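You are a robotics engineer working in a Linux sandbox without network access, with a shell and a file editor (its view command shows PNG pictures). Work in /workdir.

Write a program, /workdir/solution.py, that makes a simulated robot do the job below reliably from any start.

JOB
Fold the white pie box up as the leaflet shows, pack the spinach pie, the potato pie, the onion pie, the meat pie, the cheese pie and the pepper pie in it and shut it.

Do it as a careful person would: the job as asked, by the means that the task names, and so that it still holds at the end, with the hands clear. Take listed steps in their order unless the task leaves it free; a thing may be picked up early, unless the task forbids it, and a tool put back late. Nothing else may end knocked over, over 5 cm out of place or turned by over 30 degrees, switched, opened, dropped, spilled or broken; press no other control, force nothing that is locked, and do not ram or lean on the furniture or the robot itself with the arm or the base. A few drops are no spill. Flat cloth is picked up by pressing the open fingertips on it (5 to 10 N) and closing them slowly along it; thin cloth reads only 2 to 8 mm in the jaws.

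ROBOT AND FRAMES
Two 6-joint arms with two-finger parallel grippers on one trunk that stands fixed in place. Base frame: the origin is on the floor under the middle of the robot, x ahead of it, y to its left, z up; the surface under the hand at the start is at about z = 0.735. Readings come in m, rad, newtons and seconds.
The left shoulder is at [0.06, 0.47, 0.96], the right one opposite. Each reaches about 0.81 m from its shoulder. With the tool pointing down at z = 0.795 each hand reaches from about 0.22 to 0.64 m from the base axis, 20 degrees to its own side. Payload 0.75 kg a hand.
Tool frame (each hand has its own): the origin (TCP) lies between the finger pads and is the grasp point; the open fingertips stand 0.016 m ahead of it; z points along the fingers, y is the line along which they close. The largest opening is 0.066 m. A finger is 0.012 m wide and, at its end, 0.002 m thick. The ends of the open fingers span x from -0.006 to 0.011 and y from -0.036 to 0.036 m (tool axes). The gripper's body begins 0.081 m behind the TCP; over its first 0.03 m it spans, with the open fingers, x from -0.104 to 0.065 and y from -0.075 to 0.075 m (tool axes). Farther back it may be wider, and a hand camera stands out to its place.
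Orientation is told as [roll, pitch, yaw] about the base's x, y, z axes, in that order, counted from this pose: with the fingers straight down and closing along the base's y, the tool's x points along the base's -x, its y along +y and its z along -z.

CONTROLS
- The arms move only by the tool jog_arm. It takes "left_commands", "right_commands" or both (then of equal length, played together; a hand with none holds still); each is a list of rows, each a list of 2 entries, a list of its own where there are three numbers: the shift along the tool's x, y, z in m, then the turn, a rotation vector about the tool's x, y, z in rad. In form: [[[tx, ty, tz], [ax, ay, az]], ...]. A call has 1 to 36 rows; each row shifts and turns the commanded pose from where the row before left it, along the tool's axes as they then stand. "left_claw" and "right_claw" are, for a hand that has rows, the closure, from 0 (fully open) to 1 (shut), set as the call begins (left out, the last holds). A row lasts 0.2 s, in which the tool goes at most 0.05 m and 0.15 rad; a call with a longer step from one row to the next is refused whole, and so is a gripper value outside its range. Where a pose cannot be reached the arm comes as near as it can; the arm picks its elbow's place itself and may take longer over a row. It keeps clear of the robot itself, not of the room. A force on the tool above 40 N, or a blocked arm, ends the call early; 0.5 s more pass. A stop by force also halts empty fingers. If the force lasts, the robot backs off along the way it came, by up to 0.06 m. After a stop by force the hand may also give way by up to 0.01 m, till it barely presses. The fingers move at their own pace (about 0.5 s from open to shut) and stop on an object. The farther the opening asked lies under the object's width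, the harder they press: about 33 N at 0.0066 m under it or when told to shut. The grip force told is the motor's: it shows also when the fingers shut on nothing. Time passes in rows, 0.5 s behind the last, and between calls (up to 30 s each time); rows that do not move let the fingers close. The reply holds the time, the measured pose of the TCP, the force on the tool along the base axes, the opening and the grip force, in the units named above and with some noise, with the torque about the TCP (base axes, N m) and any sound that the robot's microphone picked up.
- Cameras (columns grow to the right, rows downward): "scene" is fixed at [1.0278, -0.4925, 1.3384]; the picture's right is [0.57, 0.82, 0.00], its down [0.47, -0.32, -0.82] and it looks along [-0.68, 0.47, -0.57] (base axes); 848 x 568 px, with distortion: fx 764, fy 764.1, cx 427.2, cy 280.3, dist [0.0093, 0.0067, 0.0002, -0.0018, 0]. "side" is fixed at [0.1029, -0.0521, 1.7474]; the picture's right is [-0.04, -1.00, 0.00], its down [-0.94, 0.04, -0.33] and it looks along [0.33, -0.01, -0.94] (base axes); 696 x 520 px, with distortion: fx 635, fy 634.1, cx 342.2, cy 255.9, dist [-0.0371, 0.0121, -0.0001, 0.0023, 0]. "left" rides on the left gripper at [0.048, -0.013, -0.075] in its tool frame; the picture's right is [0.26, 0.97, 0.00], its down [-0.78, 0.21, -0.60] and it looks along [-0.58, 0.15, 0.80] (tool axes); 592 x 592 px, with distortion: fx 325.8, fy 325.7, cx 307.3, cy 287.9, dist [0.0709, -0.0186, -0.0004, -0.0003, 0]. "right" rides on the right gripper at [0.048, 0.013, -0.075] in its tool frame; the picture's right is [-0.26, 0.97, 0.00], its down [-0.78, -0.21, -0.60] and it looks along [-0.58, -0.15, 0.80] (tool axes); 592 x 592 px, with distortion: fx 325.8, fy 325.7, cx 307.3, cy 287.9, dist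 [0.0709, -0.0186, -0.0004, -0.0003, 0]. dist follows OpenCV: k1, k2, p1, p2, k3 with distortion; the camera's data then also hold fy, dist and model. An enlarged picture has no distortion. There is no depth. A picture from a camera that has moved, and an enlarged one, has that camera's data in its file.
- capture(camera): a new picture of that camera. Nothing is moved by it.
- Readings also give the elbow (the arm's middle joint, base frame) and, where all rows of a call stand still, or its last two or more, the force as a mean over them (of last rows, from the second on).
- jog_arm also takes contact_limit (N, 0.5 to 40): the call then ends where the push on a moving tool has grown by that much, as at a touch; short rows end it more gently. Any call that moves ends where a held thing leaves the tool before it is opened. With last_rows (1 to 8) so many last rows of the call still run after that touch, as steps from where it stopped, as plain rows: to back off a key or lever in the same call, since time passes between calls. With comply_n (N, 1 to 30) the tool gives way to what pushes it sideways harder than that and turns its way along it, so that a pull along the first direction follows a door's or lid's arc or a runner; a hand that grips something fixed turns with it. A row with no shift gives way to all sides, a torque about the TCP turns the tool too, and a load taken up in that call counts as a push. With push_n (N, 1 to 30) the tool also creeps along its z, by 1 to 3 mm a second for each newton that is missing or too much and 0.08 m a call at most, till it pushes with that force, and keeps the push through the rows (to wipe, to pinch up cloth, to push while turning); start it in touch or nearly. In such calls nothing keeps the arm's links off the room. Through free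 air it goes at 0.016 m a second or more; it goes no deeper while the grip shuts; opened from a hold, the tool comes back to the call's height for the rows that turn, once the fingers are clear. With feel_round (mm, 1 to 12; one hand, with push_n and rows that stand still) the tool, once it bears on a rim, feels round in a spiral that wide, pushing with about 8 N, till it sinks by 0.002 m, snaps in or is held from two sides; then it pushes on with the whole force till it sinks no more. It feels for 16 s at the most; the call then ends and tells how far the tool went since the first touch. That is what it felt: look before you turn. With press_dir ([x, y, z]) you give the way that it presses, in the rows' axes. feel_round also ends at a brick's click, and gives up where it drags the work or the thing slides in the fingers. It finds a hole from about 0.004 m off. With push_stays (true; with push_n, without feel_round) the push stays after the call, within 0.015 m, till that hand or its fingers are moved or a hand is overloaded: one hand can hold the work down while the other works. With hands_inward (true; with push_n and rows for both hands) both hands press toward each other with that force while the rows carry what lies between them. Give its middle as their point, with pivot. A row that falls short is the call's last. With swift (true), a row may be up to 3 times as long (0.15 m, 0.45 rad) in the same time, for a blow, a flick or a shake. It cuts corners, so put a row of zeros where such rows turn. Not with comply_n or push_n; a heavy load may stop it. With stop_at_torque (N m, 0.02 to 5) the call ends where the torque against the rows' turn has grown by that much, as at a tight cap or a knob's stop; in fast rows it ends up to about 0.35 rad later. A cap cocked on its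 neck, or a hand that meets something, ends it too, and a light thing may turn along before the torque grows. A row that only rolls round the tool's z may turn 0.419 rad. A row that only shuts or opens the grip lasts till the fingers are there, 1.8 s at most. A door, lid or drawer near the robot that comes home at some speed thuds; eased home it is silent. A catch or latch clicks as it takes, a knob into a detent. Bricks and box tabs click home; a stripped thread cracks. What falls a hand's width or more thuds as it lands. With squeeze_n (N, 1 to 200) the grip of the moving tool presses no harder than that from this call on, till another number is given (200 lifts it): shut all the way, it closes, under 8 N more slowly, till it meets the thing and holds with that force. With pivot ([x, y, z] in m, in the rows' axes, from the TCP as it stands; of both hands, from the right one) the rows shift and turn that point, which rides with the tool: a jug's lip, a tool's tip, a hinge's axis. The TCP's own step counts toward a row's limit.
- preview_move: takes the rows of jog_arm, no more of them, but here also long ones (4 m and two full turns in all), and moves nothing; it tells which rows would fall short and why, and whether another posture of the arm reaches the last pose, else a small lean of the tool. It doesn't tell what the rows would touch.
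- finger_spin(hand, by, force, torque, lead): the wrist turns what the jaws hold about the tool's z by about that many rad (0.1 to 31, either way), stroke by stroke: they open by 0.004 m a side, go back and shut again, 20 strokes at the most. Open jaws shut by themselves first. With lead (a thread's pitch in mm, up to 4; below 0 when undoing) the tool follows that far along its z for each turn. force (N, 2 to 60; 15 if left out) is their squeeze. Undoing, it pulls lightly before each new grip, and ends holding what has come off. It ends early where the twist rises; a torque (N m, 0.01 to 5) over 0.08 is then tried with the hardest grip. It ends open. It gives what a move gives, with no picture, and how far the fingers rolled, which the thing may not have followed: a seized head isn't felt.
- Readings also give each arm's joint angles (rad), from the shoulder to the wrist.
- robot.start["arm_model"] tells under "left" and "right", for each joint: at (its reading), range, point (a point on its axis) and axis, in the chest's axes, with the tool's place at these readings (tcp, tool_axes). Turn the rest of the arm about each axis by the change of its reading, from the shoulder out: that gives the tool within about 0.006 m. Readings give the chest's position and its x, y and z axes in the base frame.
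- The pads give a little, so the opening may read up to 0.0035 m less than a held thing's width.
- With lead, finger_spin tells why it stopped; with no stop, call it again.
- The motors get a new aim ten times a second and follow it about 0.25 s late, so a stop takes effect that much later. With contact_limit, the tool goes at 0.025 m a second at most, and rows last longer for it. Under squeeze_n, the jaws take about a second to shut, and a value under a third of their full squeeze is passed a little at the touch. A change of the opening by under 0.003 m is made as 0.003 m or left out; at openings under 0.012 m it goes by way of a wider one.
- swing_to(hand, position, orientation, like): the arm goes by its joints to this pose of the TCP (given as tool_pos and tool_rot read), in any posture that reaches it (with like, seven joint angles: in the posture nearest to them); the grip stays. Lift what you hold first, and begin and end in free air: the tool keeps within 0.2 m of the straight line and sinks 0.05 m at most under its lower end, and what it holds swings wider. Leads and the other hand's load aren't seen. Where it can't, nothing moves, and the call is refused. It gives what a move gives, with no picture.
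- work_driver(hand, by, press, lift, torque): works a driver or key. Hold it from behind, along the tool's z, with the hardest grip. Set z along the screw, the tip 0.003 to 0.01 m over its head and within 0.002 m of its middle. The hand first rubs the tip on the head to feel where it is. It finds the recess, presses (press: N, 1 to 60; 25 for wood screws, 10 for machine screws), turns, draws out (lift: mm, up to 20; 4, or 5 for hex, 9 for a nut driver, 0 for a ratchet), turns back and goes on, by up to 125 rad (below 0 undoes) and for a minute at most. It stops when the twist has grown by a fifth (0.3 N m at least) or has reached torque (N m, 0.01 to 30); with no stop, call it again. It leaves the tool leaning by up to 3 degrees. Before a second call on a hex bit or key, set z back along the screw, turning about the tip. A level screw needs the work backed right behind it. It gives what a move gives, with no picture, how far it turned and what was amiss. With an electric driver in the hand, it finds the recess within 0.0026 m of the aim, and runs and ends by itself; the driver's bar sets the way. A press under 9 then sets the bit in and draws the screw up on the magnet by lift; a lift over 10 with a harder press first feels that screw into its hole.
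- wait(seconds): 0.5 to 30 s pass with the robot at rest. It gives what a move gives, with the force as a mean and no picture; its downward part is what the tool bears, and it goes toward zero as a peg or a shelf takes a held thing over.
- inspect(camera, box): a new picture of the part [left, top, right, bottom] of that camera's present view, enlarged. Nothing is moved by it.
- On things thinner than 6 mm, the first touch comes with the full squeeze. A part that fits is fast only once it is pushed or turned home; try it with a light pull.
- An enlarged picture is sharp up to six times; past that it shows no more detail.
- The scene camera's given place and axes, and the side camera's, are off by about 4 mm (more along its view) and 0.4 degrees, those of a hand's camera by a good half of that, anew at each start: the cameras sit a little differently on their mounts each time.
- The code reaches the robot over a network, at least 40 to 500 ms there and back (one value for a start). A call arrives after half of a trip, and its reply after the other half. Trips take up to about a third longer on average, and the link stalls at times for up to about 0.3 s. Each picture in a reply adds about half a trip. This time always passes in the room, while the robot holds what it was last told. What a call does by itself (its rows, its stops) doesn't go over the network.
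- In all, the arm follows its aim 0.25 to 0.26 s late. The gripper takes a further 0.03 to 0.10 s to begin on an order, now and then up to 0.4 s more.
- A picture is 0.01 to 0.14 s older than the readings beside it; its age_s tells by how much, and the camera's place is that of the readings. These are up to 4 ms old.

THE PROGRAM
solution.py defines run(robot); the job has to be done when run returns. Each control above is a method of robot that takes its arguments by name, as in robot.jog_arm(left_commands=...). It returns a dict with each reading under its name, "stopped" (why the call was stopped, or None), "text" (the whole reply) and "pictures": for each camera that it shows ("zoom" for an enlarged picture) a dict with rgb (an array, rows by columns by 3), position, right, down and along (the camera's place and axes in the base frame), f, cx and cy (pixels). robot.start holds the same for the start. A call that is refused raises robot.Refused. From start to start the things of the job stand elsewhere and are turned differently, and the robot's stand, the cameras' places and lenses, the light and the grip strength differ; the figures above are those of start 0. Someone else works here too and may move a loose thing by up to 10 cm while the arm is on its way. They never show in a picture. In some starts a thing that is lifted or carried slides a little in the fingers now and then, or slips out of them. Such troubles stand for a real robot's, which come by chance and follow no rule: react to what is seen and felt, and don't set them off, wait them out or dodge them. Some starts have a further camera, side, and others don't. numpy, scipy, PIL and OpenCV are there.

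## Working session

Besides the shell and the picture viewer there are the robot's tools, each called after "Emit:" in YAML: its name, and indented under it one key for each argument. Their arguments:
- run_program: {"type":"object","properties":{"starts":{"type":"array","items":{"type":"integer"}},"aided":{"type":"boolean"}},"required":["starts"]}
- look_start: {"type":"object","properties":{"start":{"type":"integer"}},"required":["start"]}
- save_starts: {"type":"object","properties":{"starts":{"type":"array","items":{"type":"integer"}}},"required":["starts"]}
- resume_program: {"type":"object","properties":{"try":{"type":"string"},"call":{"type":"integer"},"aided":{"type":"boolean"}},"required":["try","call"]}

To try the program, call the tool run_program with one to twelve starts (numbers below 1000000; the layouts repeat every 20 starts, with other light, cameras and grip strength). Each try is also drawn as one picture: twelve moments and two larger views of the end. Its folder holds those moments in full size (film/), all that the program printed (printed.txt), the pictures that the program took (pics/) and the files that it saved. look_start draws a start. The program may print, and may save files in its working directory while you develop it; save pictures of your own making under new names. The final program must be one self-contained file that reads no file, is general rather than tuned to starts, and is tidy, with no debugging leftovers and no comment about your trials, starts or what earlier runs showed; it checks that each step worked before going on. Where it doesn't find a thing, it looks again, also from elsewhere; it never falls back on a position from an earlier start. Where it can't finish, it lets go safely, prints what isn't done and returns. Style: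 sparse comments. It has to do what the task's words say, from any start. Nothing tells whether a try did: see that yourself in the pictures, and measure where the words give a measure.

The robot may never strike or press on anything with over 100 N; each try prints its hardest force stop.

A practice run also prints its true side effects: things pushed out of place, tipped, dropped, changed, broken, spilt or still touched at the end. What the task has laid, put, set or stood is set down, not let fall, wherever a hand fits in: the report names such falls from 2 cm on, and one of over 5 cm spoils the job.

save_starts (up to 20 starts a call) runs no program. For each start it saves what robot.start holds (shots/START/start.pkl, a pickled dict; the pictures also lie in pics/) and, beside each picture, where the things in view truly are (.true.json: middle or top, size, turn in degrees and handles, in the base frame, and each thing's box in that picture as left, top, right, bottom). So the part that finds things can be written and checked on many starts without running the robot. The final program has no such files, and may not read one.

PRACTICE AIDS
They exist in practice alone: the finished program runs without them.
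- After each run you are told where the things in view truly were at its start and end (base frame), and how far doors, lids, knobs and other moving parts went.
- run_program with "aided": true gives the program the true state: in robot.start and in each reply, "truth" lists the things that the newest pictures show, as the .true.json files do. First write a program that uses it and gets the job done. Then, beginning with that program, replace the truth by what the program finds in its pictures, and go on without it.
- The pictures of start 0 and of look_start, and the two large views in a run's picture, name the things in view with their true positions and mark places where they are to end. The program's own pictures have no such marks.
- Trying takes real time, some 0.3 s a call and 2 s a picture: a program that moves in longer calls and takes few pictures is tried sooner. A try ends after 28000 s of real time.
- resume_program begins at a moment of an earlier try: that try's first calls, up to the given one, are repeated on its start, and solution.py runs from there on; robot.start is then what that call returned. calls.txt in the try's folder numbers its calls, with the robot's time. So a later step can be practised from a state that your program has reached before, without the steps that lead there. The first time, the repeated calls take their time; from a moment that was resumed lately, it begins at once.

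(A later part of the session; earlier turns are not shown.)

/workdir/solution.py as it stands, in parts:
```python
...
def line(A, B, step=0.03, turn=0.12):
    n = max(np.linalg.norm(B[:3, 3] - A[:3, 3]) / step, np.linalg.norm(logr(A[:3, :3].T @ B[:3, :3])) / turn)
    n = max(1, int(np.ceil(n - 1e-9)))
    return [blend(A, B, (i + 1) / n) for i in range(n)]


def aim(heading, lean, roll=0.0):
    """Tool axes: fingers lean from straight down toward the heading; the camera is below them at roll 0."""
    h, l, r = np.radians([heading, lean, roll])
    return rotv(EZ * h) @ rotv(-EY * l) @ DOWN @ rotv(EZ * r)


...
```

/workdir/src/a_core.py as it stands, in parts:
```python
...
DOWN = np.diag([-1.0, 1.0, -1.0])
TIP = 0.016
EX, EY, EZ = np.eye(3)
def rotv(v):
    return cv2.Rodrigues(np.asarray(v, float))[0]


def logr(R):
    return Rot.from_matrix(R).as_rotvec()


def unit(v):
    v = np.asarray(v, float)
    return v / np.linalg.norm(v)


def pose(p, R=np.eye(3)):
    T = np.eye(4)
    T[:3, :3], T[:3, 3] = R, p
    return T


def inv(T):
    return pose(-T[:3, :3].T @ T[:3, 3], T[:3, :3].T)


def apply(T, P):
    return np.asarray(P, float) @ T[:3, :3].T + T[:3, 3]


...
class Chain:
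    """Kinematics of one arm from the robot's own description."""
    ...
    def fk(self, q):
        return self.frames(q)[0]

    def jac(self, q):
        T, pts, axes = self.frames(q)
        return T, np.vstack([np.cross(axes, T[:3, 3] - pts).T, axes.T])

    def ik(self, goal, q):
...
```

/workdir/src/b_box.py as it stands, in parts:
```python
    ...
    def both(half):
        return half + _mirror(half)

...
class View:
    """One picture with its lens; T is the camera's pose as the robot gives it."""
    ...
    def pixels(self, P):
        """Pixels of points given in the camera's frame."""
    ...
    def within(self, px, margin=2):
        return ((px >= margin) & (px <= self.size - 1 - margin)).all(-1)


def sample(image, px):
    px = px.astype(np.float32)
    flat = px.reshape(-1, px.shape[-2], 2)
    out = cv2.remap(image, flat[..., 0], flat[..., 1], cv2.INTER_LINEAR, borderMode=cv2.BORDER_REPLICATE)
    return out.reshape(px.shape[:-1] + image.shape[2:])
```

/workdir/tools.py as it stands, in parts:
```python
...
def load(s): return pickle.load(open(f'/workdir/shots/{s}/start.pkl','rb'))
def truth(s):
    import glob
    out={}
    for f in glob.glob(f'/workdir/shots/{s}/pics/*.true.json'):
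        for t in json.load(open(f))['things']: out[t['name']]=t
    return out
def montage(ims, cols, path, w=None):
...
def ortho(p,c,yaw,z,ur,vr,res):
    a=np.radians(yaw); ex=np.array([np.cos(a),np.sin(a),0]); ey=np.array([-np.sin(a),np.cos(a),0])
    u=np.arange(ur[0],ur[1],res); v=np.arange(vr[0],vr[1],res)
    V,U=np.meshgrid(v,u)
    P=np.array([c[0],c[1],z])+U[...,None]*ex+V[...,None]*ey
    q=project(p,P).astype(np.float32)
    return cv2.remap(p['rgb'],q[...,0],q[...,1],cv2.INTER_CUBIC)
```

```bash
cd /workdir; python3 -c "import matplotlib; print(matplotlib.__version__)"; cat > t_fric.py <<'EOF'
import sys,pickle
exec(open('src/a_core.py').read())
np.set_printoptions(suppress=True,precision=1,linewidth=200,sign=' ',floatmode='fixed')
for run in ('004_start13','004_start6'):
  log,am=pickle.load(open(f'runs/{run}/log.pkl','rb'))
  for h in ('left','right'):
    ch=Chain(am[h],np.array([0,0,0.96])); E=[];Tq=[]
    for i,(tag,cmd,r) in enumerate(log):
        M=pose(r[h+'_tool_pos'], Rot.from_euler('xyz',r[h+'_tool_rot']).as_matrix()@DOWN)
        q=np.array(r[h+'_joint angles'])[ch.keep]
        qm,_=ch.ik(M,q); qc,_=ch.ik(cmd[h],q)
        T,J=ch.jac(q); tau=J.T@np.r_[r[h+'_ft_force'],r[h+'_wrist_torque']]
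        E.append(qc-qm);Tq.append(tau)
        if (run[-2:]=='13' and h=='left' and i<38) or i in (13,33,35,37,51,71): print(run[4:],h[0],tag.ljust(12),(qc-qm)*1000,tau,(q-qm)*1000 if i==13 else '')
    E=np.array(E);Tq=np.array(Tq)
    print('K',[tuple(np.round(np.polyfit(E[:38,j],Tq[:38,j],1),2).tolist()) for j in range(6)])
EOF
python3 t_fric.py
```

```text
start13 l far          [ -3.7  14.7  10.9 -10.6  -9.8  -0.4] [ 0.5 -1.6 -1.5  0.1 -0.3 -0.0] 
start13 l wait         [ -0.6  12.9   7.7 -15.8  -5.0   6.9] [ 0.1 -1.4 -1.0 -0.0 -0.1 -0.1] 
start13 l wait         [ -0.7  11.3   6.6 -14.7  -4.2   4.1] [ 0.0 -1.5 -0.7 -0.0  0.0 -0.0] 
start13 l wait         [ -0.0  10.4   6.5 -16.6  -5.3   6.2] [ 0.2 -0.6  0.0  0.0  0.3 -0.0] 
start13 l step 0.006   [  3.2   3.9   6.6 -11.8   2.0  12.5] [-0.5 -0.9 -1.4 -0.2 -0.6 -0.1] 
start13 l step 0.012   [ 1.1 -1.5  8.7 -5.1  5.5 10.2] [-0.5 -1.0 -1.8 -0.1 -1.0 -0.0] 
start13 l step 0.018   [ 2.2 -7.5 12.2 -8.2 -1.1  9.0] [-0.3  0.0 -1.7 -0.2 -1.2 -0.1] 
start13 l step 0.024   [  3.3 -13.8   8.3  -9.7   3.9  15.3] [ 0.0  0.1 -2.1 -0.0 -1.4 -0.0] 
start13 l step 0.030   [  3.0 -18.3   4.6  -9.8   8.3  12.4] [-0.0  0.4 -2.6 -0.1 -1.8 -0.1] 
start13 l step 0.036   [  4.7 -23.6   8.2  -9.5   0.4   9.4] [-0.1  0.8 -2.3 -0.1 -1.7 -0.1] 
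start13 l step 0.042   [  4.4 -23.8   6.9  -6.8   3.1  13.7] [-0.4  0.8 -2.4 -0.2 -1.8 -0.1] 
start13 l step 0.048   [  2.8 -20.7   2.6  -5.9   6.2   4.4] [-0.4  0.7 -1.9 -0.1 -1.5 -0.0] 
start13 l step 0.054   [  6.1 -23.1   5.8 -14.9   5.7  13.3] [-0.4  0.8 -2.7 -0.1 -2.0 -0.1] 
start13 l step 0.060   [  2.3 -21.6   4.6  -7.0   5.0   6.8] [-0.7  1.0 -2.1 -0.1 -1.7 -0.0] [-0.3 -1.0 -0.7  2.6 -0.5 -0.1]
start13 l step 0.054   [ -1.3 -15.3  -2.0 -12.8  -1.4  10.9] [ 0.1  0.9 -0.7  0.0 -0.5 -0.0] 
start13 l step 0.048   [ -2.0  -9.0  -7.9 -14.2   4.7  11.2] [-0.4  0.9  0.2 -0.0  0.0  0.1] 
start13 l step 0.042   [  0.7  -3.4  -2.5 -20.0  -2.7  11.6] [ 0.5  1.1  1.6  0.2  0.8  0.0] 
start13 l step 0.036   [ -2.1   3.4  -9.2 -16.3   3.9  10.4] [ 0.1  1.2  2.4  0.1  1.2  0.1] 
start13 l step 0.030   [ -2.4   8.8  -8.6 -12.5  -1.1   2.1] [ 0.0  0.8  2.6  0.1  1.5  0.1] 
start13 l step 0.024   [ -1.4  14.6  -7.9 -20.8  -4.3  15.6] [ 0.0  0.4  2.8  0.1  1.7  0.1] 
start13 l step 0.018   [ -2.7  16.6  -4.8 -19.2  -8.6  12.9] [-0.4  0.3  3.1 -0.1  1.8  0.1] 
start13 l step 0.012   [ -3.6  14.0  -1.4 -14.4 -12.1   4.1] [ 0.1  0.4  2.8  0.1  1.7  0.1] 
start13 l step 0.006   [ -3.4  14.0  -3.2 -11.9  -2.1   3.3] [ 0.3 -0.2  1.7  0.0  1.2 -0.0] 
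start13 l step 0.000   [ -0.2  16.2  -7.3 -15.2  -4.4  10.8] [ 0.1 -0.2  2.6  0.1  1.7  0.0] 
start13 l step -0.006  [ -2.2  13.1  -3.1 -11.5  -4.0   7.4] [ 0.7  0.1  2.7  0.1  1.7 -0.0] 
start13 l step -0.012  [ -0.8  13.9  -2.6 -19.3  -9.4  12.9] [ 0.5  0.3  2.8  0.0  1.7 -0.0] 
start13 l step -0.018  [ -2.6  12.9   0.0 -17.7 -11.6   8.5] [-0.2 -0.4  2.3 -0.0  1.6  0.0] 
start13 l step -0.024  [ -2.6  10.7  -2.8 -16.6  -8.9   9.1] [ 0.2 -0.0  2.5  0.1  1.6  0.0] 
start13 l step -0.030  [ -1.1  13.7  -6.3 -21.3  -3.2   8.9] [ 0.2 -0.0  2.6  0.1  1.7  0.1] 
start13 l step -0.036  [ -1.8  13.8  -5.1 -23.9  -4.8  14.6] [ 0.2  0.6  3.2  0.1  1.8  0.1] 
start13 l step -0.042  [ -3.1  11.9  -4.4 -16.1  -5.4   7.1] [-0.3 -0.1  2.2  0.0  1.5  0.1] 
start13 l step -0.048  [ -2.9  13.5  -6.6 -15.0  -3.9   5.4] [-0.0 -0.1  2.4  0.1  1.5  0.1] 
start13 l step -0.054  [ -2.7  10.9  -1.2 -23.5 -11.2  14.2] [-0.2  0.1  2.7  0.1  1.7  0.1] 
start13 l step -0.060  [ -3.3  12.3  -1.8 -22.3 -13.0   9.8] [-0.1  0.5  2.9  0.1  1.8  0.0] 
start13 l step 0.000   [  3.3 -21.9   1.3 -17.0   9.0  18.1] [-0.2  0.5 -2.8 -0.1 -1.9 -0.1] 
start13 l step 0.060   [  5.5 -23.4   3.4 -13.8  11.3  22.6] [-0.4  0.9 -2.3 -0.1 -1.8 -0.1] 
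start13 l step 0.000   [ -5.3  13.7  -7.2 -13.3  -1.8   1.5] [-0.4  0.3  3.0 -0.0  1.9  0.1] 
start13 l step -0.060  [ -2.1  11.9  -7.3 -23.1  -1.0  15.0] [ 0.0 -0.0  2.7  0.1  1.7  0.1] 
start13 l step 0.060   [  2.0 -28.8   6.0  -8.9   1.8   9.5] [-0.9  0.6 -3.0  0.1 -2.0 -0.1] 
start13 l step -0.060  [ -3.3   9.0  -3.5 -28.1 -13.4  17.6] [ 0.4 -0.6  2.3 -0.1  1.5  0.0] 
K [(-42.63, -0.06), (-24.34, 0.2), (-292.11, 0.58), (-11.24, -0.17), (-172.25, 0.01), (-2.09, 0.03)]
start13 r step 0.060   [  4.4 -28.4  13.4   9.1  -4.0  -4.4] [-0.1  0.7 -2.7 -0.1 -2.0 -0.1] [-0.0 -0.3  0.8  0.4 -1.4 -0.7]
start13 r step -0.060  [ -2.7  12.8  -9.9  11.7  -5.6 -11.7] [ 0.4  0.3  3.2  0.2  2.0  0.0] 
start13 r step 0.060   [  3.7 -29.9   8.2  13.0   4.4  -0.8] [-0.1  0.6 -3.0 -0.0 -2.1 -0.0] 
start13 r step -0.060  [-1.6 13.1 -6.6  2.6 -9.8 -4.8] [-0.4 -0.1  2.8  0.0  1.8  0.1] 
start13 r step 0.060   [  4.1 -35.3   8.6  13.2   1.4   0.4] [-0.7  1.5 -2.4  0.0 -1.9 -0.1] 
start13 r step -0.060  [ -1.9   8.7  -1.6   7.1 -11.1  -5.2] [ 0.6  0.0  2.7 -0.0  1.7  0.1] 
K [(-17.62, 0.05), (-14.47, 0.31), (-303.52, 0.86), (-11.36, 0.14), (-261.5, -1.12), (-0.86, -0.0)]
start6 l step 0.060   [ -1.4 -19.7   6.0   0.6   4.3  -6.8] [-0.4  0.1 -3.6 -0.0 -2.4 -0.0] [-0.9  0.1  0.4  0.8 -0.8 -1.3]
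start6 l step -0.060  [ -5.0  17.5 -10.3 -11.6  -6.9   0.8] [-0.0  0.7  3.4  0.1  2.0  0.1] 
start6 l step 0.060   [  4.2 -18.1   3.1  -8.9   6.5  15.3] [-0.1  0.6 -3.1 -0.0 -2.2 -0.0] 
start6 l step -0.060  [ -3.5  20.1 -15.4 -20.0  -3.2   5.4] [ 0.1  0.5  3.5  0.1  2.1  0.0] 
start6 l step 0.060   [  0.4 -24.9   0.5 -14.0   9.3  15.9] [-0.5  0.6 -3.1  0.2 -2.1 -0.1] 
start6 l step -0.060  [ -2.3  13.8  -7.5 -28.3 -14.4  18.5] [ 0.6  0.3  3.5 -0.1  2.1  0.1] 
K [(-33.71, 0.01), (-2.44, 0.46), (-371.14, -1.01), (-3.12, 0.0), (-271.19, -0.19), (-1.09, 0.03)]
start6 r step 0.060   [  4.9 -33.3   7.7  16.5   5.1  -0.3] [-0.4  0.6 -3.0 -0.2 -2.2 -0.1] [ 0.3  0.4 -0.7 -2.0  0.7  2.9]
start6 r step -0.060  [ -3.1   8.5  -8.9  17.9  -2.0 -17.5] [ 0.5 -0.5  1.7  0.2  1.2  0.0] 
start6 r step 0.060   [  2.7 -29.7   4.6  22.2  10.0 -12.7] [-0.2  0.6 -3.1 -0.1 -2.2 -0.1] 
start6 r step -0.060  [ -3.2   9.6 -12.3  13.3  -4.0 -13.4] [-0.1  0.8  3.7  0.1  2.2  0.1] 
start6 r step 0.060   [  1.8 -39.1  11.4  24.7   5.4 -16.6] [-1.1  1.2 -2.8  0.1 -2.1  0.0] 
start6 r step -0.060  [-1.0  4.1 -4.9  8.3 -8.1 -2.5] [ 0.8  0.3  3.3 -0.1  2.0  0.0] 
K [(-29.56, 0.01), (-9.08, 0.35), (-353.46, 0.06), (-10.5, 0.19), (-248.91, -0.17), (-4.49, -0.04)]Traceback (most recent call last):
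  File "<string>", line 1, in <module>
    import matplotlib; print(matplotlib.__version__)
    ^^^^^^^^^^^^^^^^^
ModuleNotFoundError: No module named 'matplotlib'
```

```bash
cd /workdir
cat > t_cal.py <<'EOF'
import sys,pickle; sys.path.insert(0,'/workdir')
exec(open('src/a_core.py').read()+open('src/b_box.py').read())
import tools
np.set_printoptions(suppress=True,precision=1,linewidth=200)
D=pickle.load(open('pnp.pkl','rb')); am=tools.load(13)['arm_model']
for h in ('left','right'):
    ch=Chain(am[h],np.array([0,0,0.96])); d=[x for x in D if x[0]==h and x[4]>95]
    def res(x):
        o=[]
        for _,q,M,Mt,n,e in d:
            q=np.array(q)[ch.keep]
            P=pose([x[12],x[13],0],np.eye(3))@ch.fk(q+x[:6])@inv(ch.fk(q))@M@pose(x[6:9],rotv(x[9:12]))
            o.append(np.r_[(Mt[:3,3]-P[:3,3])*1000,logr(Mt[:3,:3]@P[:3,:3].T)*200])
        return np.r_[np.ravel(o),x[:6]/0.03,x[6:9]/0.003,x[9:12]/0.005,x[12:]/0.001]
    r=least_squares(res,np.zeros(14)); print(h,'dq deg',np.degrees(r.x[:6]),'cam',r.x[6:9]*1000,np.degrees(r.x[9:12]),r.x[12:]*1000); print(r.fun[:-14].reshape(-1,6))
ims=[]
for s in range(10):
    d=tools.load(s)
    for h in ('left','right'):
        v=View(d['pictures'][h]); M=pose(d[h+'_tool_pos'], Rot.from_euler('xyz',d[h+'_tool_rot']).as_matrix()@DOWN)
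        X=inv(v.T)@M
        if h=='left': print(s,inv(X)[:3,3]*1000,v.f,v.c,v.size,v.dist*100,d[h+'_opening'])
        if s<4:
          for sg in (-1,1):
            c=v.pixels(apply(X,[0,sg*0.034,0.016])); x0,y0=int(c[0])-40,int(c[1])-40
            im=cv2.resize(v.rgb[y0:y0+80,x0:x0+80],None,fx=5,fy=5,interpolation=cv2.INTER_CUBIC)
            im=(255*(im/255.)**0.6).astype(np.uint8)
            for x in (-.006,.006):
                for y in (.033,.035):
                    q=(v.pixels(apply(X,[x,sg*y,0.016]))-[x0,y0]+.5)*5-.5; cv2.circle(im,(int(q[0]),int(q[1])),3,(0,255,0),-1)
            ims.append(im)
tools.montage(ims,4,'pics/m0.png',w=300)
EOF
python3 t_cal.py
```

```text
left dq deg [-0.   0.2 -0.2  0.2 -0.1 -2.4] cam [ 3.2  0.  -1.2] [-0.1  0.2  0.1] [-0.  -0.6]
[[ 0.   0.   0.  -0.4 -0.  -0.2]
 [ 0.1  0.1 -0.2 -0.4  0.  -0.2]
 [ 0.1 -0.  -0.7 -0.4  0.3 -0. ]
 [ 0.  -0.2 -0.3  0.3 -0.   0.3]
 [-0.4  0.3  2.3  0.8  1.3  0.1]
 [-0.1 -0.8 -0.3  1.1 -1.1  0.7]
 [-0.1  0.4  0.8  1.   0.4 -0.4]
 [ 0.6  0.  -0.4  0.5 -0.3  0.5]
 [-0.2 -0.4 -0.7  0.3 -0.2  0.3]
 [-0.1 -0.1 -0.3 -0.5 -0.1 -0.2]]
right dq deg [-0.3  0.5 -0.5 -0.5  1.2  2.3] cam [-0.2  0.7 -0.6] [-0.   0.   0.1] [ 0.4 -0. ]
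[[ 0.4 -0.1 -0.1 -0.4 -0.  -0.4]
 [ 0.4 -0.1 -0.1 -0.4 -0.  -0.4]
 [ 0.6 -0.6  0.4  0.2  0.   0.3]
 [-0.1  0.2  0.4  0.4  0.5  0.1]
 [-0.4  0.8  0.   0.5  1.1  0.4]
 [-0.7 -0.1 -0.4  0.8 -0.1  0.4]
 [-0.1 -0.  -0.   0.2  0.3  0.1]
 [ 0.3 -0.2  0.  -0.3 -0.1 -0.2]]
0 [ 48.8 -12.1 -74.9] [325.8 325.7] [307.3 287.9] [592 592] [ 7.1 -1.9 -0.  -0.   0. ] 0.0661
1 [ 46.9 -13.7 -75. ] [325.8 325.7] [307.3 287.9] [592 592] [ 7.1 -1.9 -0.  -0.   0. ] 0.0659
2 [ 46.5 -13.1 -74.9] [325.8 325.7] [307.3 287.9] [592 592] [ 7.1 -1.9 -0.  -0.   0. ] 0.0661
3 [ 46.5 -12.8 -75.5] [325.8 325.7] [307.3 287.9] [592 592] [ 7.1 -1.9 -0.  -0.   0. ] 0.0659
4 [ 47.8 -13.5 -75. ] [325.8 325.7] [307.3 287.9] [592 592] [ 7.1 -1.9 -0.  -0.   0. ] 0.066
5 [ 46.7 -13.  -74.9] [325.8 325.7] [307.3 287.9] [592 592] [ 7.1 -1.9 -0.  -0.   0. ] 0.0661
6 [ 48.4 -13.6 -75.3] [325.8 325.7] [307.3 287.9] [592 592] [ 7.1 -1.9 -0.  -0.   0. ] 0.066
7 [ 47.9 -13.5 -75.1] [325.8 325.7] [307.3 287.9] [592 592] [ 7.1 -1.9 -0.  -0.   0. ] 0.0661
8 [ 47.2 -13.5 -74.9] [325.8 325.7] [307.3 287.9] [592 592] [ 7.1 -1.9 -0.  -0.   0. ] 0.066
9 [ 46.6 -11.7 -75.3] [325.8 325.7] [307.3 287.9] [592 592] [ 7.1 -1.9 -0.  -0.   0. ] 0.0659
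```

View /workdir/pics/m0.png

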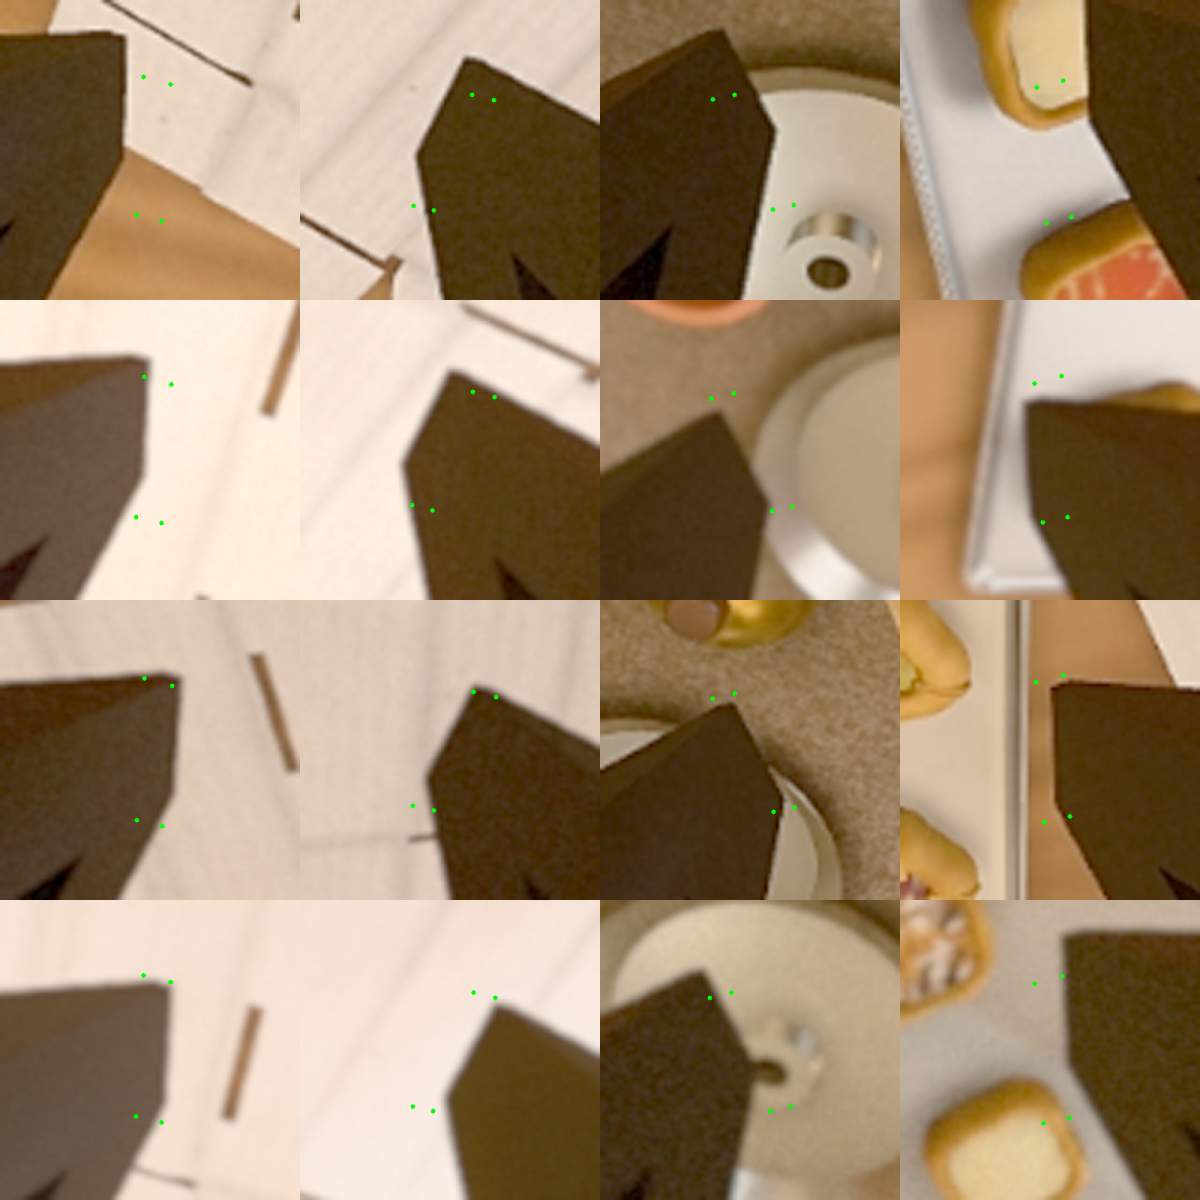

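```bash
cd /workdir; cat > t_fing.py <<'EOF'
import sys,pickle; sys.path.insert(0,'/workdir')
exec(open('src/a_core.py').read()+open('src/b_box.py').read())
import tools
np.set_printoptions(suppress=True,precision=3,linewidth=200)
def model(m,half):
    xa,xb,bx,by,ax,ay,th=m; P=[];T=[]
    for sg in (-1,1):
        A=np.array([xa,half,TIP]);B=np.array([xb,half,TIP]);C=np.array([xa,half+th,TIP])
        for o,d,ts,flip in ((A,unit(B-A),np.linspace(.0015,.009,7),1),(B,np.array([bx,by,-1]),np.linspace(.002,.035,12),1),(C,np.array([ax,ay,-1]),np.linspace(.002,.025,10),-1)):
            for t in ts: P.append((o+d*t)*[1,sg,1]); T.append(d*[1,sg,1]*flip*sg)
    return np.array(P),np.array(T)
data=[]
for s in range(20):
    d=tools.load(s)
    for h in ('left','right'):
        v=View(d['pictures'][h]); M=pose(d[h+'_tool_pos'], Rot.from_euler('xyz',d[h+'_tool_rot']).as_matrix()@DOWN)
        X=inv(M)@v.T; X[:3,3]=[0.0475,-0.013 if h=='left' else 0.013,-0.075]
        data.append([v,inv(X),cv2.GaussianBlur(v.rgb[...,0].astype(np.float32),(0,0),.7),np.zeros(3)])
m=np.array([.0053,-.0053,-.25,0.0,.25,.3,.0015])
for L in (20,14,10,6,4,3,3):
    obs=[]
    for v,X,img,t in data:
        P,T=model(m,.033); px=v.pixels(apply(X,P+t)); tt=v.pixels(apply(X,P+t+T*.0005))-px; tt/=np.linalg.norm(tt,axis=1)[:,None]
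        n=np.c_[-tt[:,1],tt[:,0]]
        s=np.arange(-L-1,L+1.1,.5); pr=np.minimum(sample(img,px[:,None]+s[None,:,None]*n[:,None]),200); g=(pr[:,4:]-pr[:,:-4])*(pr[:,:-4]<80)
        k=np.clip(g.argmax(1),1,g.shape[1]-2); i=np.arange(len(k)); 
        g=(pr[:,4:]-pr[:,:-4]); a,c,e=g[i,k-1],g[i,k],g[i,k+1]
        off=s[2:-2][k]+0.5*np.clip(0.5*(a-e)/np.minimum(a-2*c+e,-1e-6),-1,1)
        obs.append((px+off[:,None]*n,n,c>20))
    def res(x):
        P,_=model(x[:7],.033); o=[]
        for j,((v,X,_,_),(tg,n,ok)) in enumerate(zip(data,obs)):
            o.append(((v.pixels(apply(X,P+x[7+3*j:10+3*j]))-tg)*n).sum(1)[ok])
        return np.r_[np.concatenate(o),x[7:]/.004,(x[6]-.0015)/.002]
    r=least_squares(res,np.r_[m,np.ravel([d[3] for d in data])],loss='soft_l1',f_scale=max(.3,L/10),x_scale=[.001,.001,.05,.05,.05,.05,.001]+[.001]*120,max_nfev=12)
    m=r.x[:7]
    for j,d in enumerate(data): d[3]=r.x[7+3*j:10+3*j]
    print(L,m*[1000,1000,1,1,1,1,1000],np.median(abs(r.fun)),sum(o[2].sum() for o in obs))
t=np.array([d[3] for d in data])*1000; print(t[::2].mean(0),t[1::2].mean(0),t.std(0),abs(t).max(0))
EOF
python3 t_fing.py
```

```text
20 [ 8.441 -1.215 -0.354  0.087  0.209  0.396  2.035] 0.2779492649036974 2154
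14 [ 7.99  -1.466 -0.357  0.096  0.204  0.426  3.137] 0.2002000352745627 2300
10 [ 8.003 -1.479 -0.357  0.096  0.202  0.432  3.083] 0.19459108200127315 2301
6 [ 7.96  -1.509 -0.357  0.096  0.202  0.435  3.118] 0.18309244822368065 2299
4 [ 7.922 -1.54  -0.357  0.096  0.202  0.436  3.138] 0.18335618493497713 2299
3 [ 7.904 -1.561 -0.357  0.096  0.201  0.44   3.12 ] 0.17654919572737093 2298
3 [ 7.9   -1.562 -0.357  0.096  0.201  0.438  3.132] 0.17937109171844845 2298
[-0.464 -0.762  0.389] [ 0.647  0.681 -0.39 ] [2.208 1.392 1.911] [4.449 3.501 4.037]
```

```bash
cd /workdir; cat > src/c_see.py <<'EOF'


def edge_peaks(strength, steps):
    """Sub-pixel place and height of the strongest response in each row."""
    k = np.clip(strength.argmax(1), 1, strength.shape[1] - 2)
    i = np.arange(len(k))
    a, b, c = strength[i, k - 1], strength[i, k], strength[i, k + 1]
    shift = np.clip(0.5 * (a - c) / np.minimum(a - 2 * b + c, -1e-6), -1, 1)
    return steps[k] + shift * (steps[1] - steps[0]), b


def finger_edges(opening):
    """Points on the outline that the fingers show to their own camera, and the outline's direction there."""
    pts, along = [], []
    near, far = np.array([0.0079, opening / 2, TIP]), np.array([-0.0016, opening / 2, TIP])
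    for s in (-1, 1):
        for start, way, spread, flip in ((near, -EX, np.linspace(0.0015, 0.008, 7), 1),
                                         (far, np.array([-0.357, 0.096, -1]), np.linspace(0.002, 0.035, 12), 1),
                                         (near + 0.0031 * EY, np.array([0.201, 0.438, -1]),
                                          np.linspace(0.002, 0.025, 10), -1)):
            pts += [(start + way * t) * [1, s, 1] for t in spread]
            along += [way * [1, s, 1] * flip * s] * len(spread)
    return np.array(pts), np.array(along)


def fit_mount(views, mount, opening):
    """Corrects the camera's place on the hand by where the open fingers appear."""
    P, along = finger_edges(opening)
    X, t = inv(mount), np.zeros(3)
    images = [cv2.GaussianBlur(v.rgb[..., 0].astype(np.float32), (0, 0), 0.7) for v in views]
    for reach in (22, 14, 8, 4, 3):
        px = views[0].pixels(apply(X, P + t))
        d = views[0].pixels(apply(X, P + t + along * 0.0005)) - px
        n = np.c_[-d[:, 1], d[:, 0]] / np.linalg.norm(d, axis=1)[:, None]
        steps = np.arange(-reach - 1, reach + 1.1, 0.5)
        found = []
        for image in images:
            profile = np.minimum(sample(image, px[:, None] + steps[:, None] * n[:, None]), 200)
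            rise = (profile[:, 4:] - profile[:, :-4]) * (profile[:, :-4].min(1, keepdims=True) < 80)
            found.append(edge_peaks(rise * np.clip((130 - profile[:, :-4]) / 30, 0, 1), steps[2:-2]))

        def misfit(x):
            moved = ((views[0].pixels(apply(X, P + x)) - px) * n).sum(1)
            return np.r_[np.concatenate([(moved - at)[height > 20] for at, height in found]), x / 0.01]
        t = least_squares(misfit, t, loss='cauchy', f_scale=max(0.4, reach / 6), x_scale=0.001).x
    return pose(-t) @ mount


def card_votes(view, camera, P):
    """+1 where the points P look like white card, -1 where like wood, 0 where hidden or unseen."""
    Q = apply(inv(camera), P)
    px = view.pixels(Q)
    rgb = sample(cv2.GaussianBlur(view.rgb, (0, 0), 1), px).astype(np.float32) + 4
    vote = np.clip((0.72 - np.log(rgb[..., 0] / rgb[..., 2])) / 0.2, -1, 1)
    lit = np.where(vote > 0, np.clip((rgb[..., 1] - 85) / 30, 0, 1), np.clip((rgb[..., 0] - 65) / 25, 0, 1))
    return vote * lit * (view.within(px) & (Q[..., 2] > 0.03))


def find_blank(views, table):
    """Rough place of the flat blank from (view, camera pose) pairs, and how well it matches (0 to 1)."""
    cell, half = 0.005, 80
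    xs, ys = np.arange(-0.25, 1.1, cell), np.arange(-0.7, 0.85, cell)
    P = np.stack(list(np.meshgrid(xs, ys)) + [np.full((len(ys), len(xs)), table + CARD)], -1)
    votes = np.clip(sum(card_votes(v, T, P) for v, T in views), -1, 1).astype(np.float32)
    best = (-1.0, None)
    for yaw in np.radians(np.arange(-180, 180, 3)):
        R = rotv(EZ * yaw)[:2, :2]
        shape = np.zeros((2 * half + 1,) * 2, np.uint8)
        for _, _, outline in PANELS.values():
            cv2.fillConvexPoly(shape, np.round((outline @ R.T / cell + half) * 16).astype(np.int32), 1, shift=4)
        disc = cv2.getStructuringElement(cv2.MORPH_ELLIPSE, (11, 11))
        ring, core = cv2.dilate(shape, disc) - shape, cv2.erode(shape, disc)
        kernel = (shape - 0.7 * core - ring).astype(np.float32)
        _, score, _, (i, j) = cv2.minMaxLoc(cv2.matchTemplate(votes, kernel, cv2.TM_CCORR))
        score /= np.abs(kernel).sum()
        if score > best[0]:
            best = (score, pose([xs[i + half], ys[j + half], table + CARD / 2], rotv(EZ * yaw)))
    return best[1], best[0]


FLAT_POINTS = np.vstack([np.c_[p[cut], np.full(cut.sum(), CARD / 2)] for p, _, cut in EDGES.values()])
FLAT_NORMALS = np.vstack([np.c_[n[cut], np.zeros(cut.sum())] for _, n, cut in EDGES.values()])


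def image_normals(view, Q, along, outward):
    px = view.pixels(Q)
    d = view.pixels(Q + 0.0005 * along) - px
    n = np.c_[d[:, 1], -d[:, 0]] / (np.linalg.norm(d, axis=1)[:, None] + 1e-9)
    return px, n * np.where(((view.pixels(Q + 0.0005 * outward) - px) * n).sum(1) < 0, -1, 1)[:, None]


def fit_flat(view, C, reaches=(40, 30, 20, 12, 8, 5, 4, 3)):
    """Fits C, the flat blank's pose in the camera's frame, to its outline; also gives the matched edge points."""
    image = cv2.GaussianBlur(view.rgb.astype(np.float32), (0, 0), 0.7)
    for reach in reaches:
        Q = apply(C, FLAT_POINTS)
        px, n = image_normals(view, Q, np.cross(EZ, FLAT_NORMALS) @ C[:3, :3].T, FLAT_NORMALS @ C[:3, :3].T)
        steps = np.arange(-reach - 3, reach + 3.1, 0.5)
        profile = sample(image, px[:, None] + steps[:, None] * n[:, None])
        beyond = profile[:, np.minimum(np.arange(len(steps) - 4) + 10, len(steps) - 1)]
        wood = (beyond[..., 0] > (55 if reach > 5 else 42)) & (beyond[..., 0] > 1.45 * beyond[..., 2])
        drop = (profile[:, :-4, 2] - profile[:, 4:, 2]) * (1 - 0.3 * np.abs(steps[2:-2]) / reach)
        at, height = edge_peaks(drop * (wood | (reach < 6) & (beyond[..., 0] > 60)), steps[2:-2])
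        target = px + at[:, None] * n
        ok = (height > 22) & view.within(target, 4) & view.within(px, 4) & (Q[:, 2] > 0.03)
        P, target, n = FLAT_POINTS[ok], target[ok], n[ok]

        def misfit(x):
            moved = view.pixels(apply(pose(x[:3], rotv(x[3:])) @ C, P))
            return np.r_[((moved - target) * n).sum(1), x[:3] * (reach * 100 if reach > 8 else 50), x[3:] * 10]
        fit = least_squares(misfit, np.zeros(6), loss='cauchy', f_scale=max(0.6, reach / 5),
                            x_scale=[0.001] * 3 + [0.005] * 3, max_nfev=15)
        C = pose(fit.x[:3], rotv(fit.x[3:])) @ C
    good = np.abs(fit.fun[:-6]) < 1.0
    return C, (P[good], target[good], n[good]), good.mean() if len(good) else 0.0
EOF
cat > t_blank.py <<'EOF'
import sys,time; sys.path.insert(0,'/workdir')
exec(''.join(open(f'src/{f}.py').read() for f in ('a_core','b_box','c_see')))
import tools
np.set_printoptions(suppress=True,precision=1,linewidth=200)
for s in range(20):
    d=tools.load(s); b=tools.truth(s)['white pie box']; t=time.time()
    V={k:View(p) for k,p in d['pictures'].items()}
    B,sc=find_blank([(V[k],V[k].T) for k in ('left','right','scene')],0.735)
    C,(P,_,_),g=fit_flat(V['left'],inv(V['left'].T)@B); B2=V['left'].T@C
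    M=pose(d['left_tool_pos'], Rot.from_euler('xyz',d['left_tool_rot']).as_matrix()@DOWN); X=inv(M)@V['left'].T
    print(s,round(sc,2),(B[:2,3]-b['centre'][:2])*1000,round(np.degrees(logr(B[:3,:3])[2])-b['yaw']),len(P),round(g,2),(B2[:3,3]-b['centre'])*1000,np.degrees(logr(B2[:3,:3]))-[0,0,b['yaw']],fit_mount([V['left']],X,0.066)[:3,3]*1000,round(time.time()-t,1))
EOF
python3 t_blank.py
```

```text
0 0.74 [-6. 10.] 1 344 0.99 [16.3 30.   3.9] [ 3.8 -0.3 -1.4] [ 47.5  -9.5 -73.1] 0.3
1 0.45 [-24.   0.] 1 449 0.98 [-9.5  2.9 -8.6] [-0.3  3.  -0.6] [ 48.3 -11.7 -76.2] 0.3
2 0.66 [ 0. -5.] 0 373 0.98 [-16.   13.3  -8.2] [0.7 4.1 1.4] [ 48.7 -13.5 -76.4] 0.3
3 0.68 [-9. -5.] 1 367 0.98 [4.  1.6 3.8] [ 0.5 -1.  -0.2] [ 47.9 -13.5 -72.4] 0.3
4 0.65 [ 2. -9.] 0 413 0.97 [ 7.8 16.3  2.5] [ 2.4 -1.6 -0.6] [ 48.  -12.  -76.9] 0.3
5 0.71 [-14.  -1.] 1 305 0.97 [-3.4 14.5  0. ] [1.4 1.7 2.3] [ 47.3 -12.  -73.2] 0.3
6 0.79 [-7. 12.] -1 359 0.98 [-3.1 -1.2 -3.6] [ 0.5  1.9 -4.4] [ 47.7 -12.1 -75.3] 0.3
7 0.73 [1. 3.] 0 375 0.98 [  2.5 -16.7   4.1] [-0.6 -2.4 -2.6] [ 43.9 -11.4 -72.4] 0.3
8 0.84 [-1.  1.] -1 451 0.97 [ 5.6 24.1  1.5] [3.6 0.5 0.8] [ 50.4 -11.8 -75.6] 0.3
9 0.55 [ 5. 10.] 2 350 0.98 [33.3  0.9  3.9] [ 2.  -6.8 -4. ] [ 50.2 -10.9 -76. ] 0.3
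10 0.73 [-2.  4.] 2 397 0.99 [-2.5 32.7  6.7] [ 3.5 -0.1  2.4] [ 44.6 -12.6 -73. ] 0.3
11 0.7 [-1. -9.] 2 360 0.98 [ -4.2 -11.9  -3.5] [-1.9  0.3  0.5] [ 50.6 -12.6 -78.7] 0.3
12 0.7 [-2. -2.] 0 396 0.98 [ -6.7 -20.3   5.3] [-3.4 -0.2  0.1] [ 47.4 -12.5 -71.9] 0.3
13 0.84 [-2.  6.] 1 467 1.0 [4.4 9.9 0.7] [ 0.3 -0.3  2.4] [ 51.5 -12.2 -76.1] 0.3
14 0.72 [11.  5.] 0 322 0.97 [12.5  8.8 -0. ] [ 2.  -2.5  0.8] [ 48.9 -12.2 -75.4] 0.3
15 0.63 [-11.  -6.] -2 423 0.99 [-13.5  -4.2  -8.3] [-1.2  2.9 -2.2] [ 49.2 -14.2 -78.3] 0.3
16 0.75 [-7. -3.] 0 420 0.98 [ -1.6 -10.5  -3.5] [-1.4 -0.3 -0.3] [ 47.8 -12.7 -77.9] 0.3
17 0.64 [-7. -1.] 1 408 0.98 [2.4 4.8 1.5] [ 1.3 -1.1 -3.8] [ 44.4 -14.7 -74.4] 0.3
18 0.6 [1. 3.] 2 351 0.97 [-2.9 14.4 -3.8] [ 2.2  1.9 -1.7] [ 47.7  -9.5 -77.7] 0.3
19 0.78 [-4.  1.] 0 271 0.93 [-12.2  -0.   -0.4] [-0.3  2.6 -3.3] [ 46.7 -13.2 -76. ] 0.3
```

```bash
cd /workdir; cat > src/d_arm.py <<'EOF'


class Trouble(Exception):
    pass


class Arm:
    """One arm: its command, what it reads, where it truly is, and the friction by which it trails."""

    def __init__(self, name, start):
        self.name = name
        self.chain = Chain(start['arm_model'][name], np.array(start['chest position']))
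        self.offset, self.hand = np.zeros(6), np.eye(4)
        self.lag = np.c_[[0, -0.006, 0, 0, 0, 0], [0.003, 0.018, 0.006, 0.005, 0.005, 0.004]]
        self.lag_cov = np.array([np.diag(np.square(s)) for s in
                                 ((0.002, 0.001), (0.008, 0.005), (0.004, 0.002)) + ((0.01, 0.002),) * 3])
        self.heading = np.zeros(6)
        self.take(start)
        self.cmd, self.q_cmd, self.q_goal = self.read.copy(), self.q.copy(), self.q.copy()
        self.mount = inv(self.read) @ View(start['pictures'][name]).T

    def take(self, reply):
        self.read = pose(reply[self.name + '_tool_pos'],
                         Rot.from_euler('xyz', reply[self.name + '_tool_rot']).as_matrix() @ DOWN)
        self.q = self.chain.ik(self.read, np.array(reply[self.name + '_joint angles'])[self.chain.keep])[0]
        self.opening = reply[self.name + '_opening']

    def true(self, q):
        return self.chain.fk(q + self.offset) @ self.hand

    @property
    def at(self):
        return self.true(self.q)

    @property
    def goal(self):
        return self.true(self.q_goal)

    def solve(self, T, q):
        q, miss = self.chain.ik(T @ inv(self.hand), q + self.offset)
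        return q - self.offset, miss

    def joints(self, path):
        """Joint angles along a path of true poses."""
        out, q = [], self.q_goal
        for T in path:
            q, miss = self.solve(T, q)
            if miss > 0.004:
                raise Trouble(f'the {self.name} hand cannot reach {np.round(T[:3, 3], 3)}')
            out.append(q)
        return out

    def aims(self, qs):
        """Joint aims that lead each moving joint by its friction."""
        out = []
        for q in qs:
            self.heading = np.clip(self.heading + (q - self.q_goal) / 0.001, -1, 1)
            self.q_goal = q
            out.append(q + self.lag[:, 0] + self.lag[:, 1] * self.heading)
        return out

    def learn(self):
        """Updates the friction estimate after a move through free air."""
        for j in range(6):
            h = np.array([1.0, self.heading[j]])
            P = self.lag_cov[j] + np.diag([0.0012, 0.0003]) ** 2
            gain = P @ h / (h @ P @ h + 0.0025 ** 2)
            self.lag[j] += gain * np.clip(self.q_cmd[j] - self.q[j] - h @ self.lag[j], -0.03, 0.03)
            self.lag[j, 1] = max(self.lag[j, 1], 0.001)
            self.lag_cov[j] = P - np.outer(gain, h @ P)


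class Rig:
    """Both arms, moved in true poses."""

    def __init__(self, robot):
        self.robot = robot
        self.left, self.right = Arm('left', robot.start), Arm('right', robot.start)
        self.arms = (self.left, self.right)
        self.reply = robot.start

    def take(self, reply):
        self.reply = reply
        for arm in self.arms:
            arm.take(reply)

    def play(self, joints, claws=None, free=True, rest=1, **options):
        """Plays lists of joint angles, one a row, for one arm or both."""
        count = max(len(qs) for qs in joints.values())
        aims = {arm: [arm.q_cmd] + arm.aims(qs + [qs[-1]] * (count - len(qs) + rest)) for arm, qs in joints.items()}
        rows = {arm: [] for arm in joints}
        for i in range(count + rest):
            parts = 1
            for arm, qs in aims.items():
                D = inv(arm.chain.fk(qs[i])) @ arm.chain.fk(qs[i + 1])
                parts = max(parts, np.linalg.norm(D[:3, 3]) / 0.045, np.linalg.norm(logr(D[:3, :3])) / 0.135)
            parts = int(np.ceil(parts))
            for arm, qs in aims.items():
                for k in range(parts):
                    arm.q_cmd = qs[i] + (qs[i + 1] - qs[i]) * (k + 1) / parts
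                    T = arm.chain.fk(arm.q_cmd)
                    D, arm.cmd = inv(arm.cmd) @ T, T
                    rows[arm].append([D[:3, 3].tolist(), logr(D[:3, :3]).tolist()])
        for first in range(0, max(len(r) for r in rows.values()), 36):
            call = {arm.name + '_commands': r[first:first + 36] for arm, r in rows.items()}
            call.update({arm.name + '_claw': float(c) for arm, c in (claws or {}).items()})
            self.take(self.robot.jog_arm(**call, **options))
            if self.reply['stopped'] or 'out of reach' in self.reply['text']:
                print('stopped:', self.reply['stopped'], self.reply['text'][-400:])
                for arm in joints:
                    arm.cmd, arm.q_cmd, arm.q_goal = arm.read.copy(), arm.q.copy(), arm.q.copy()
                    arm.lag_cov[:, 0, 0] += 0.006 ** 2
                return False
        if free:
            for arm in joints:
                arm.learn()
        return True

    def follow(self, paths, **options):
        return self.play({arm: arm.joints(path) for arm, path in paths.items()}, **options)

    def go(self, arm, *stops, step=0.03, claw=None, **options):
        """Moves one hand in straight lines through the given poses."""
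        path, T = [], arm.goal
        for stop in stops:
            path += line(T, stop, step, min(0.12, step * 8))
            T = stop
        return self.follow({arm: path}, claws=None if claw is None else {arm: claw}, **options)

    def settle(self, arm, T, within=0.0012, tries=3):
        for _ in range(tries):
            if np.linalg.norm(arm.at[:3, 3] - T[:3, 3]) < within:
                break
            arm.q_goal = arm.q.copy()
            self.go(arm, T, step=0.01)

    def grip(self, arm, claw, rows=3, **options):
        return self.play({arm: [arm.q_goal] * rows}, claws={arm: claw}, free=False, rest=0, **options)

    def picture(self, name):
        return View(self.robot.capture(camera=name)['pictures'][name])
EOF
cat > src/x_exp3.py <<'EOF'
import pickle
def run(robot):
    rig=Rig(robot); log=[]
    for arm,sg in ((rig.left,1),(rig.right,-1)):
        if sg<0: rig.go(rig.left,pose([0.3,0.42,1.0],aim(0,0)))
        for (x,y,z,hd,ln,ro) in [(0.33,0.0,0.93,0,0,0),(0.36,0.08,0.88,-80,10,0),(0.42,0.0,0.85,-90,25,0),(0.50,-0.03,0.85,-70,30,30),(0.48,0.0,0.86,-50,25,110),(0.40,-0.08,0.86,-70,25,170),(0.33,0.05,0.86,-50,-10,100),(0.33,0.10,0.86,10,20,0),(0.33,0.1,0.86,-130,25,0),(0.40,0.1,0.86,-100,10,-60),(0.40,0.1,0.9,-60,0,0),(0.40,0.1,0.86,-60,0,0)]:
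            T=pose([x,y*sg+(0.03 if sg>0 else 0.0),z],aim(hd*sg,ln,-ro*sg))
            try: rig.go(arm,T,rest=2)
            except Trouble as e: print(e); continue
            e0=(arm.at[:3,3]-T[:3,3])*1000
            rig.settle(arm,T)
            print(arm.name,e0.round(1),((arm.at[:3,3]-T[:3,3])*1000).round(1),arm.q.round(2),(arm.lag.T*1000).round().astype(int).tolist())
            v=rig.picture(arm.name); log.append((arm.name,arm.q.copy(),arm.read.copy(),arm.heading.copy(),v.__dict__))
    pickle.dump(log,open('log.pkl','wb'))
EOF
cat src/{a_core,b_box,c_see,d_arm,x_exp3}.py > solution.py
```

```text
(no output)
```

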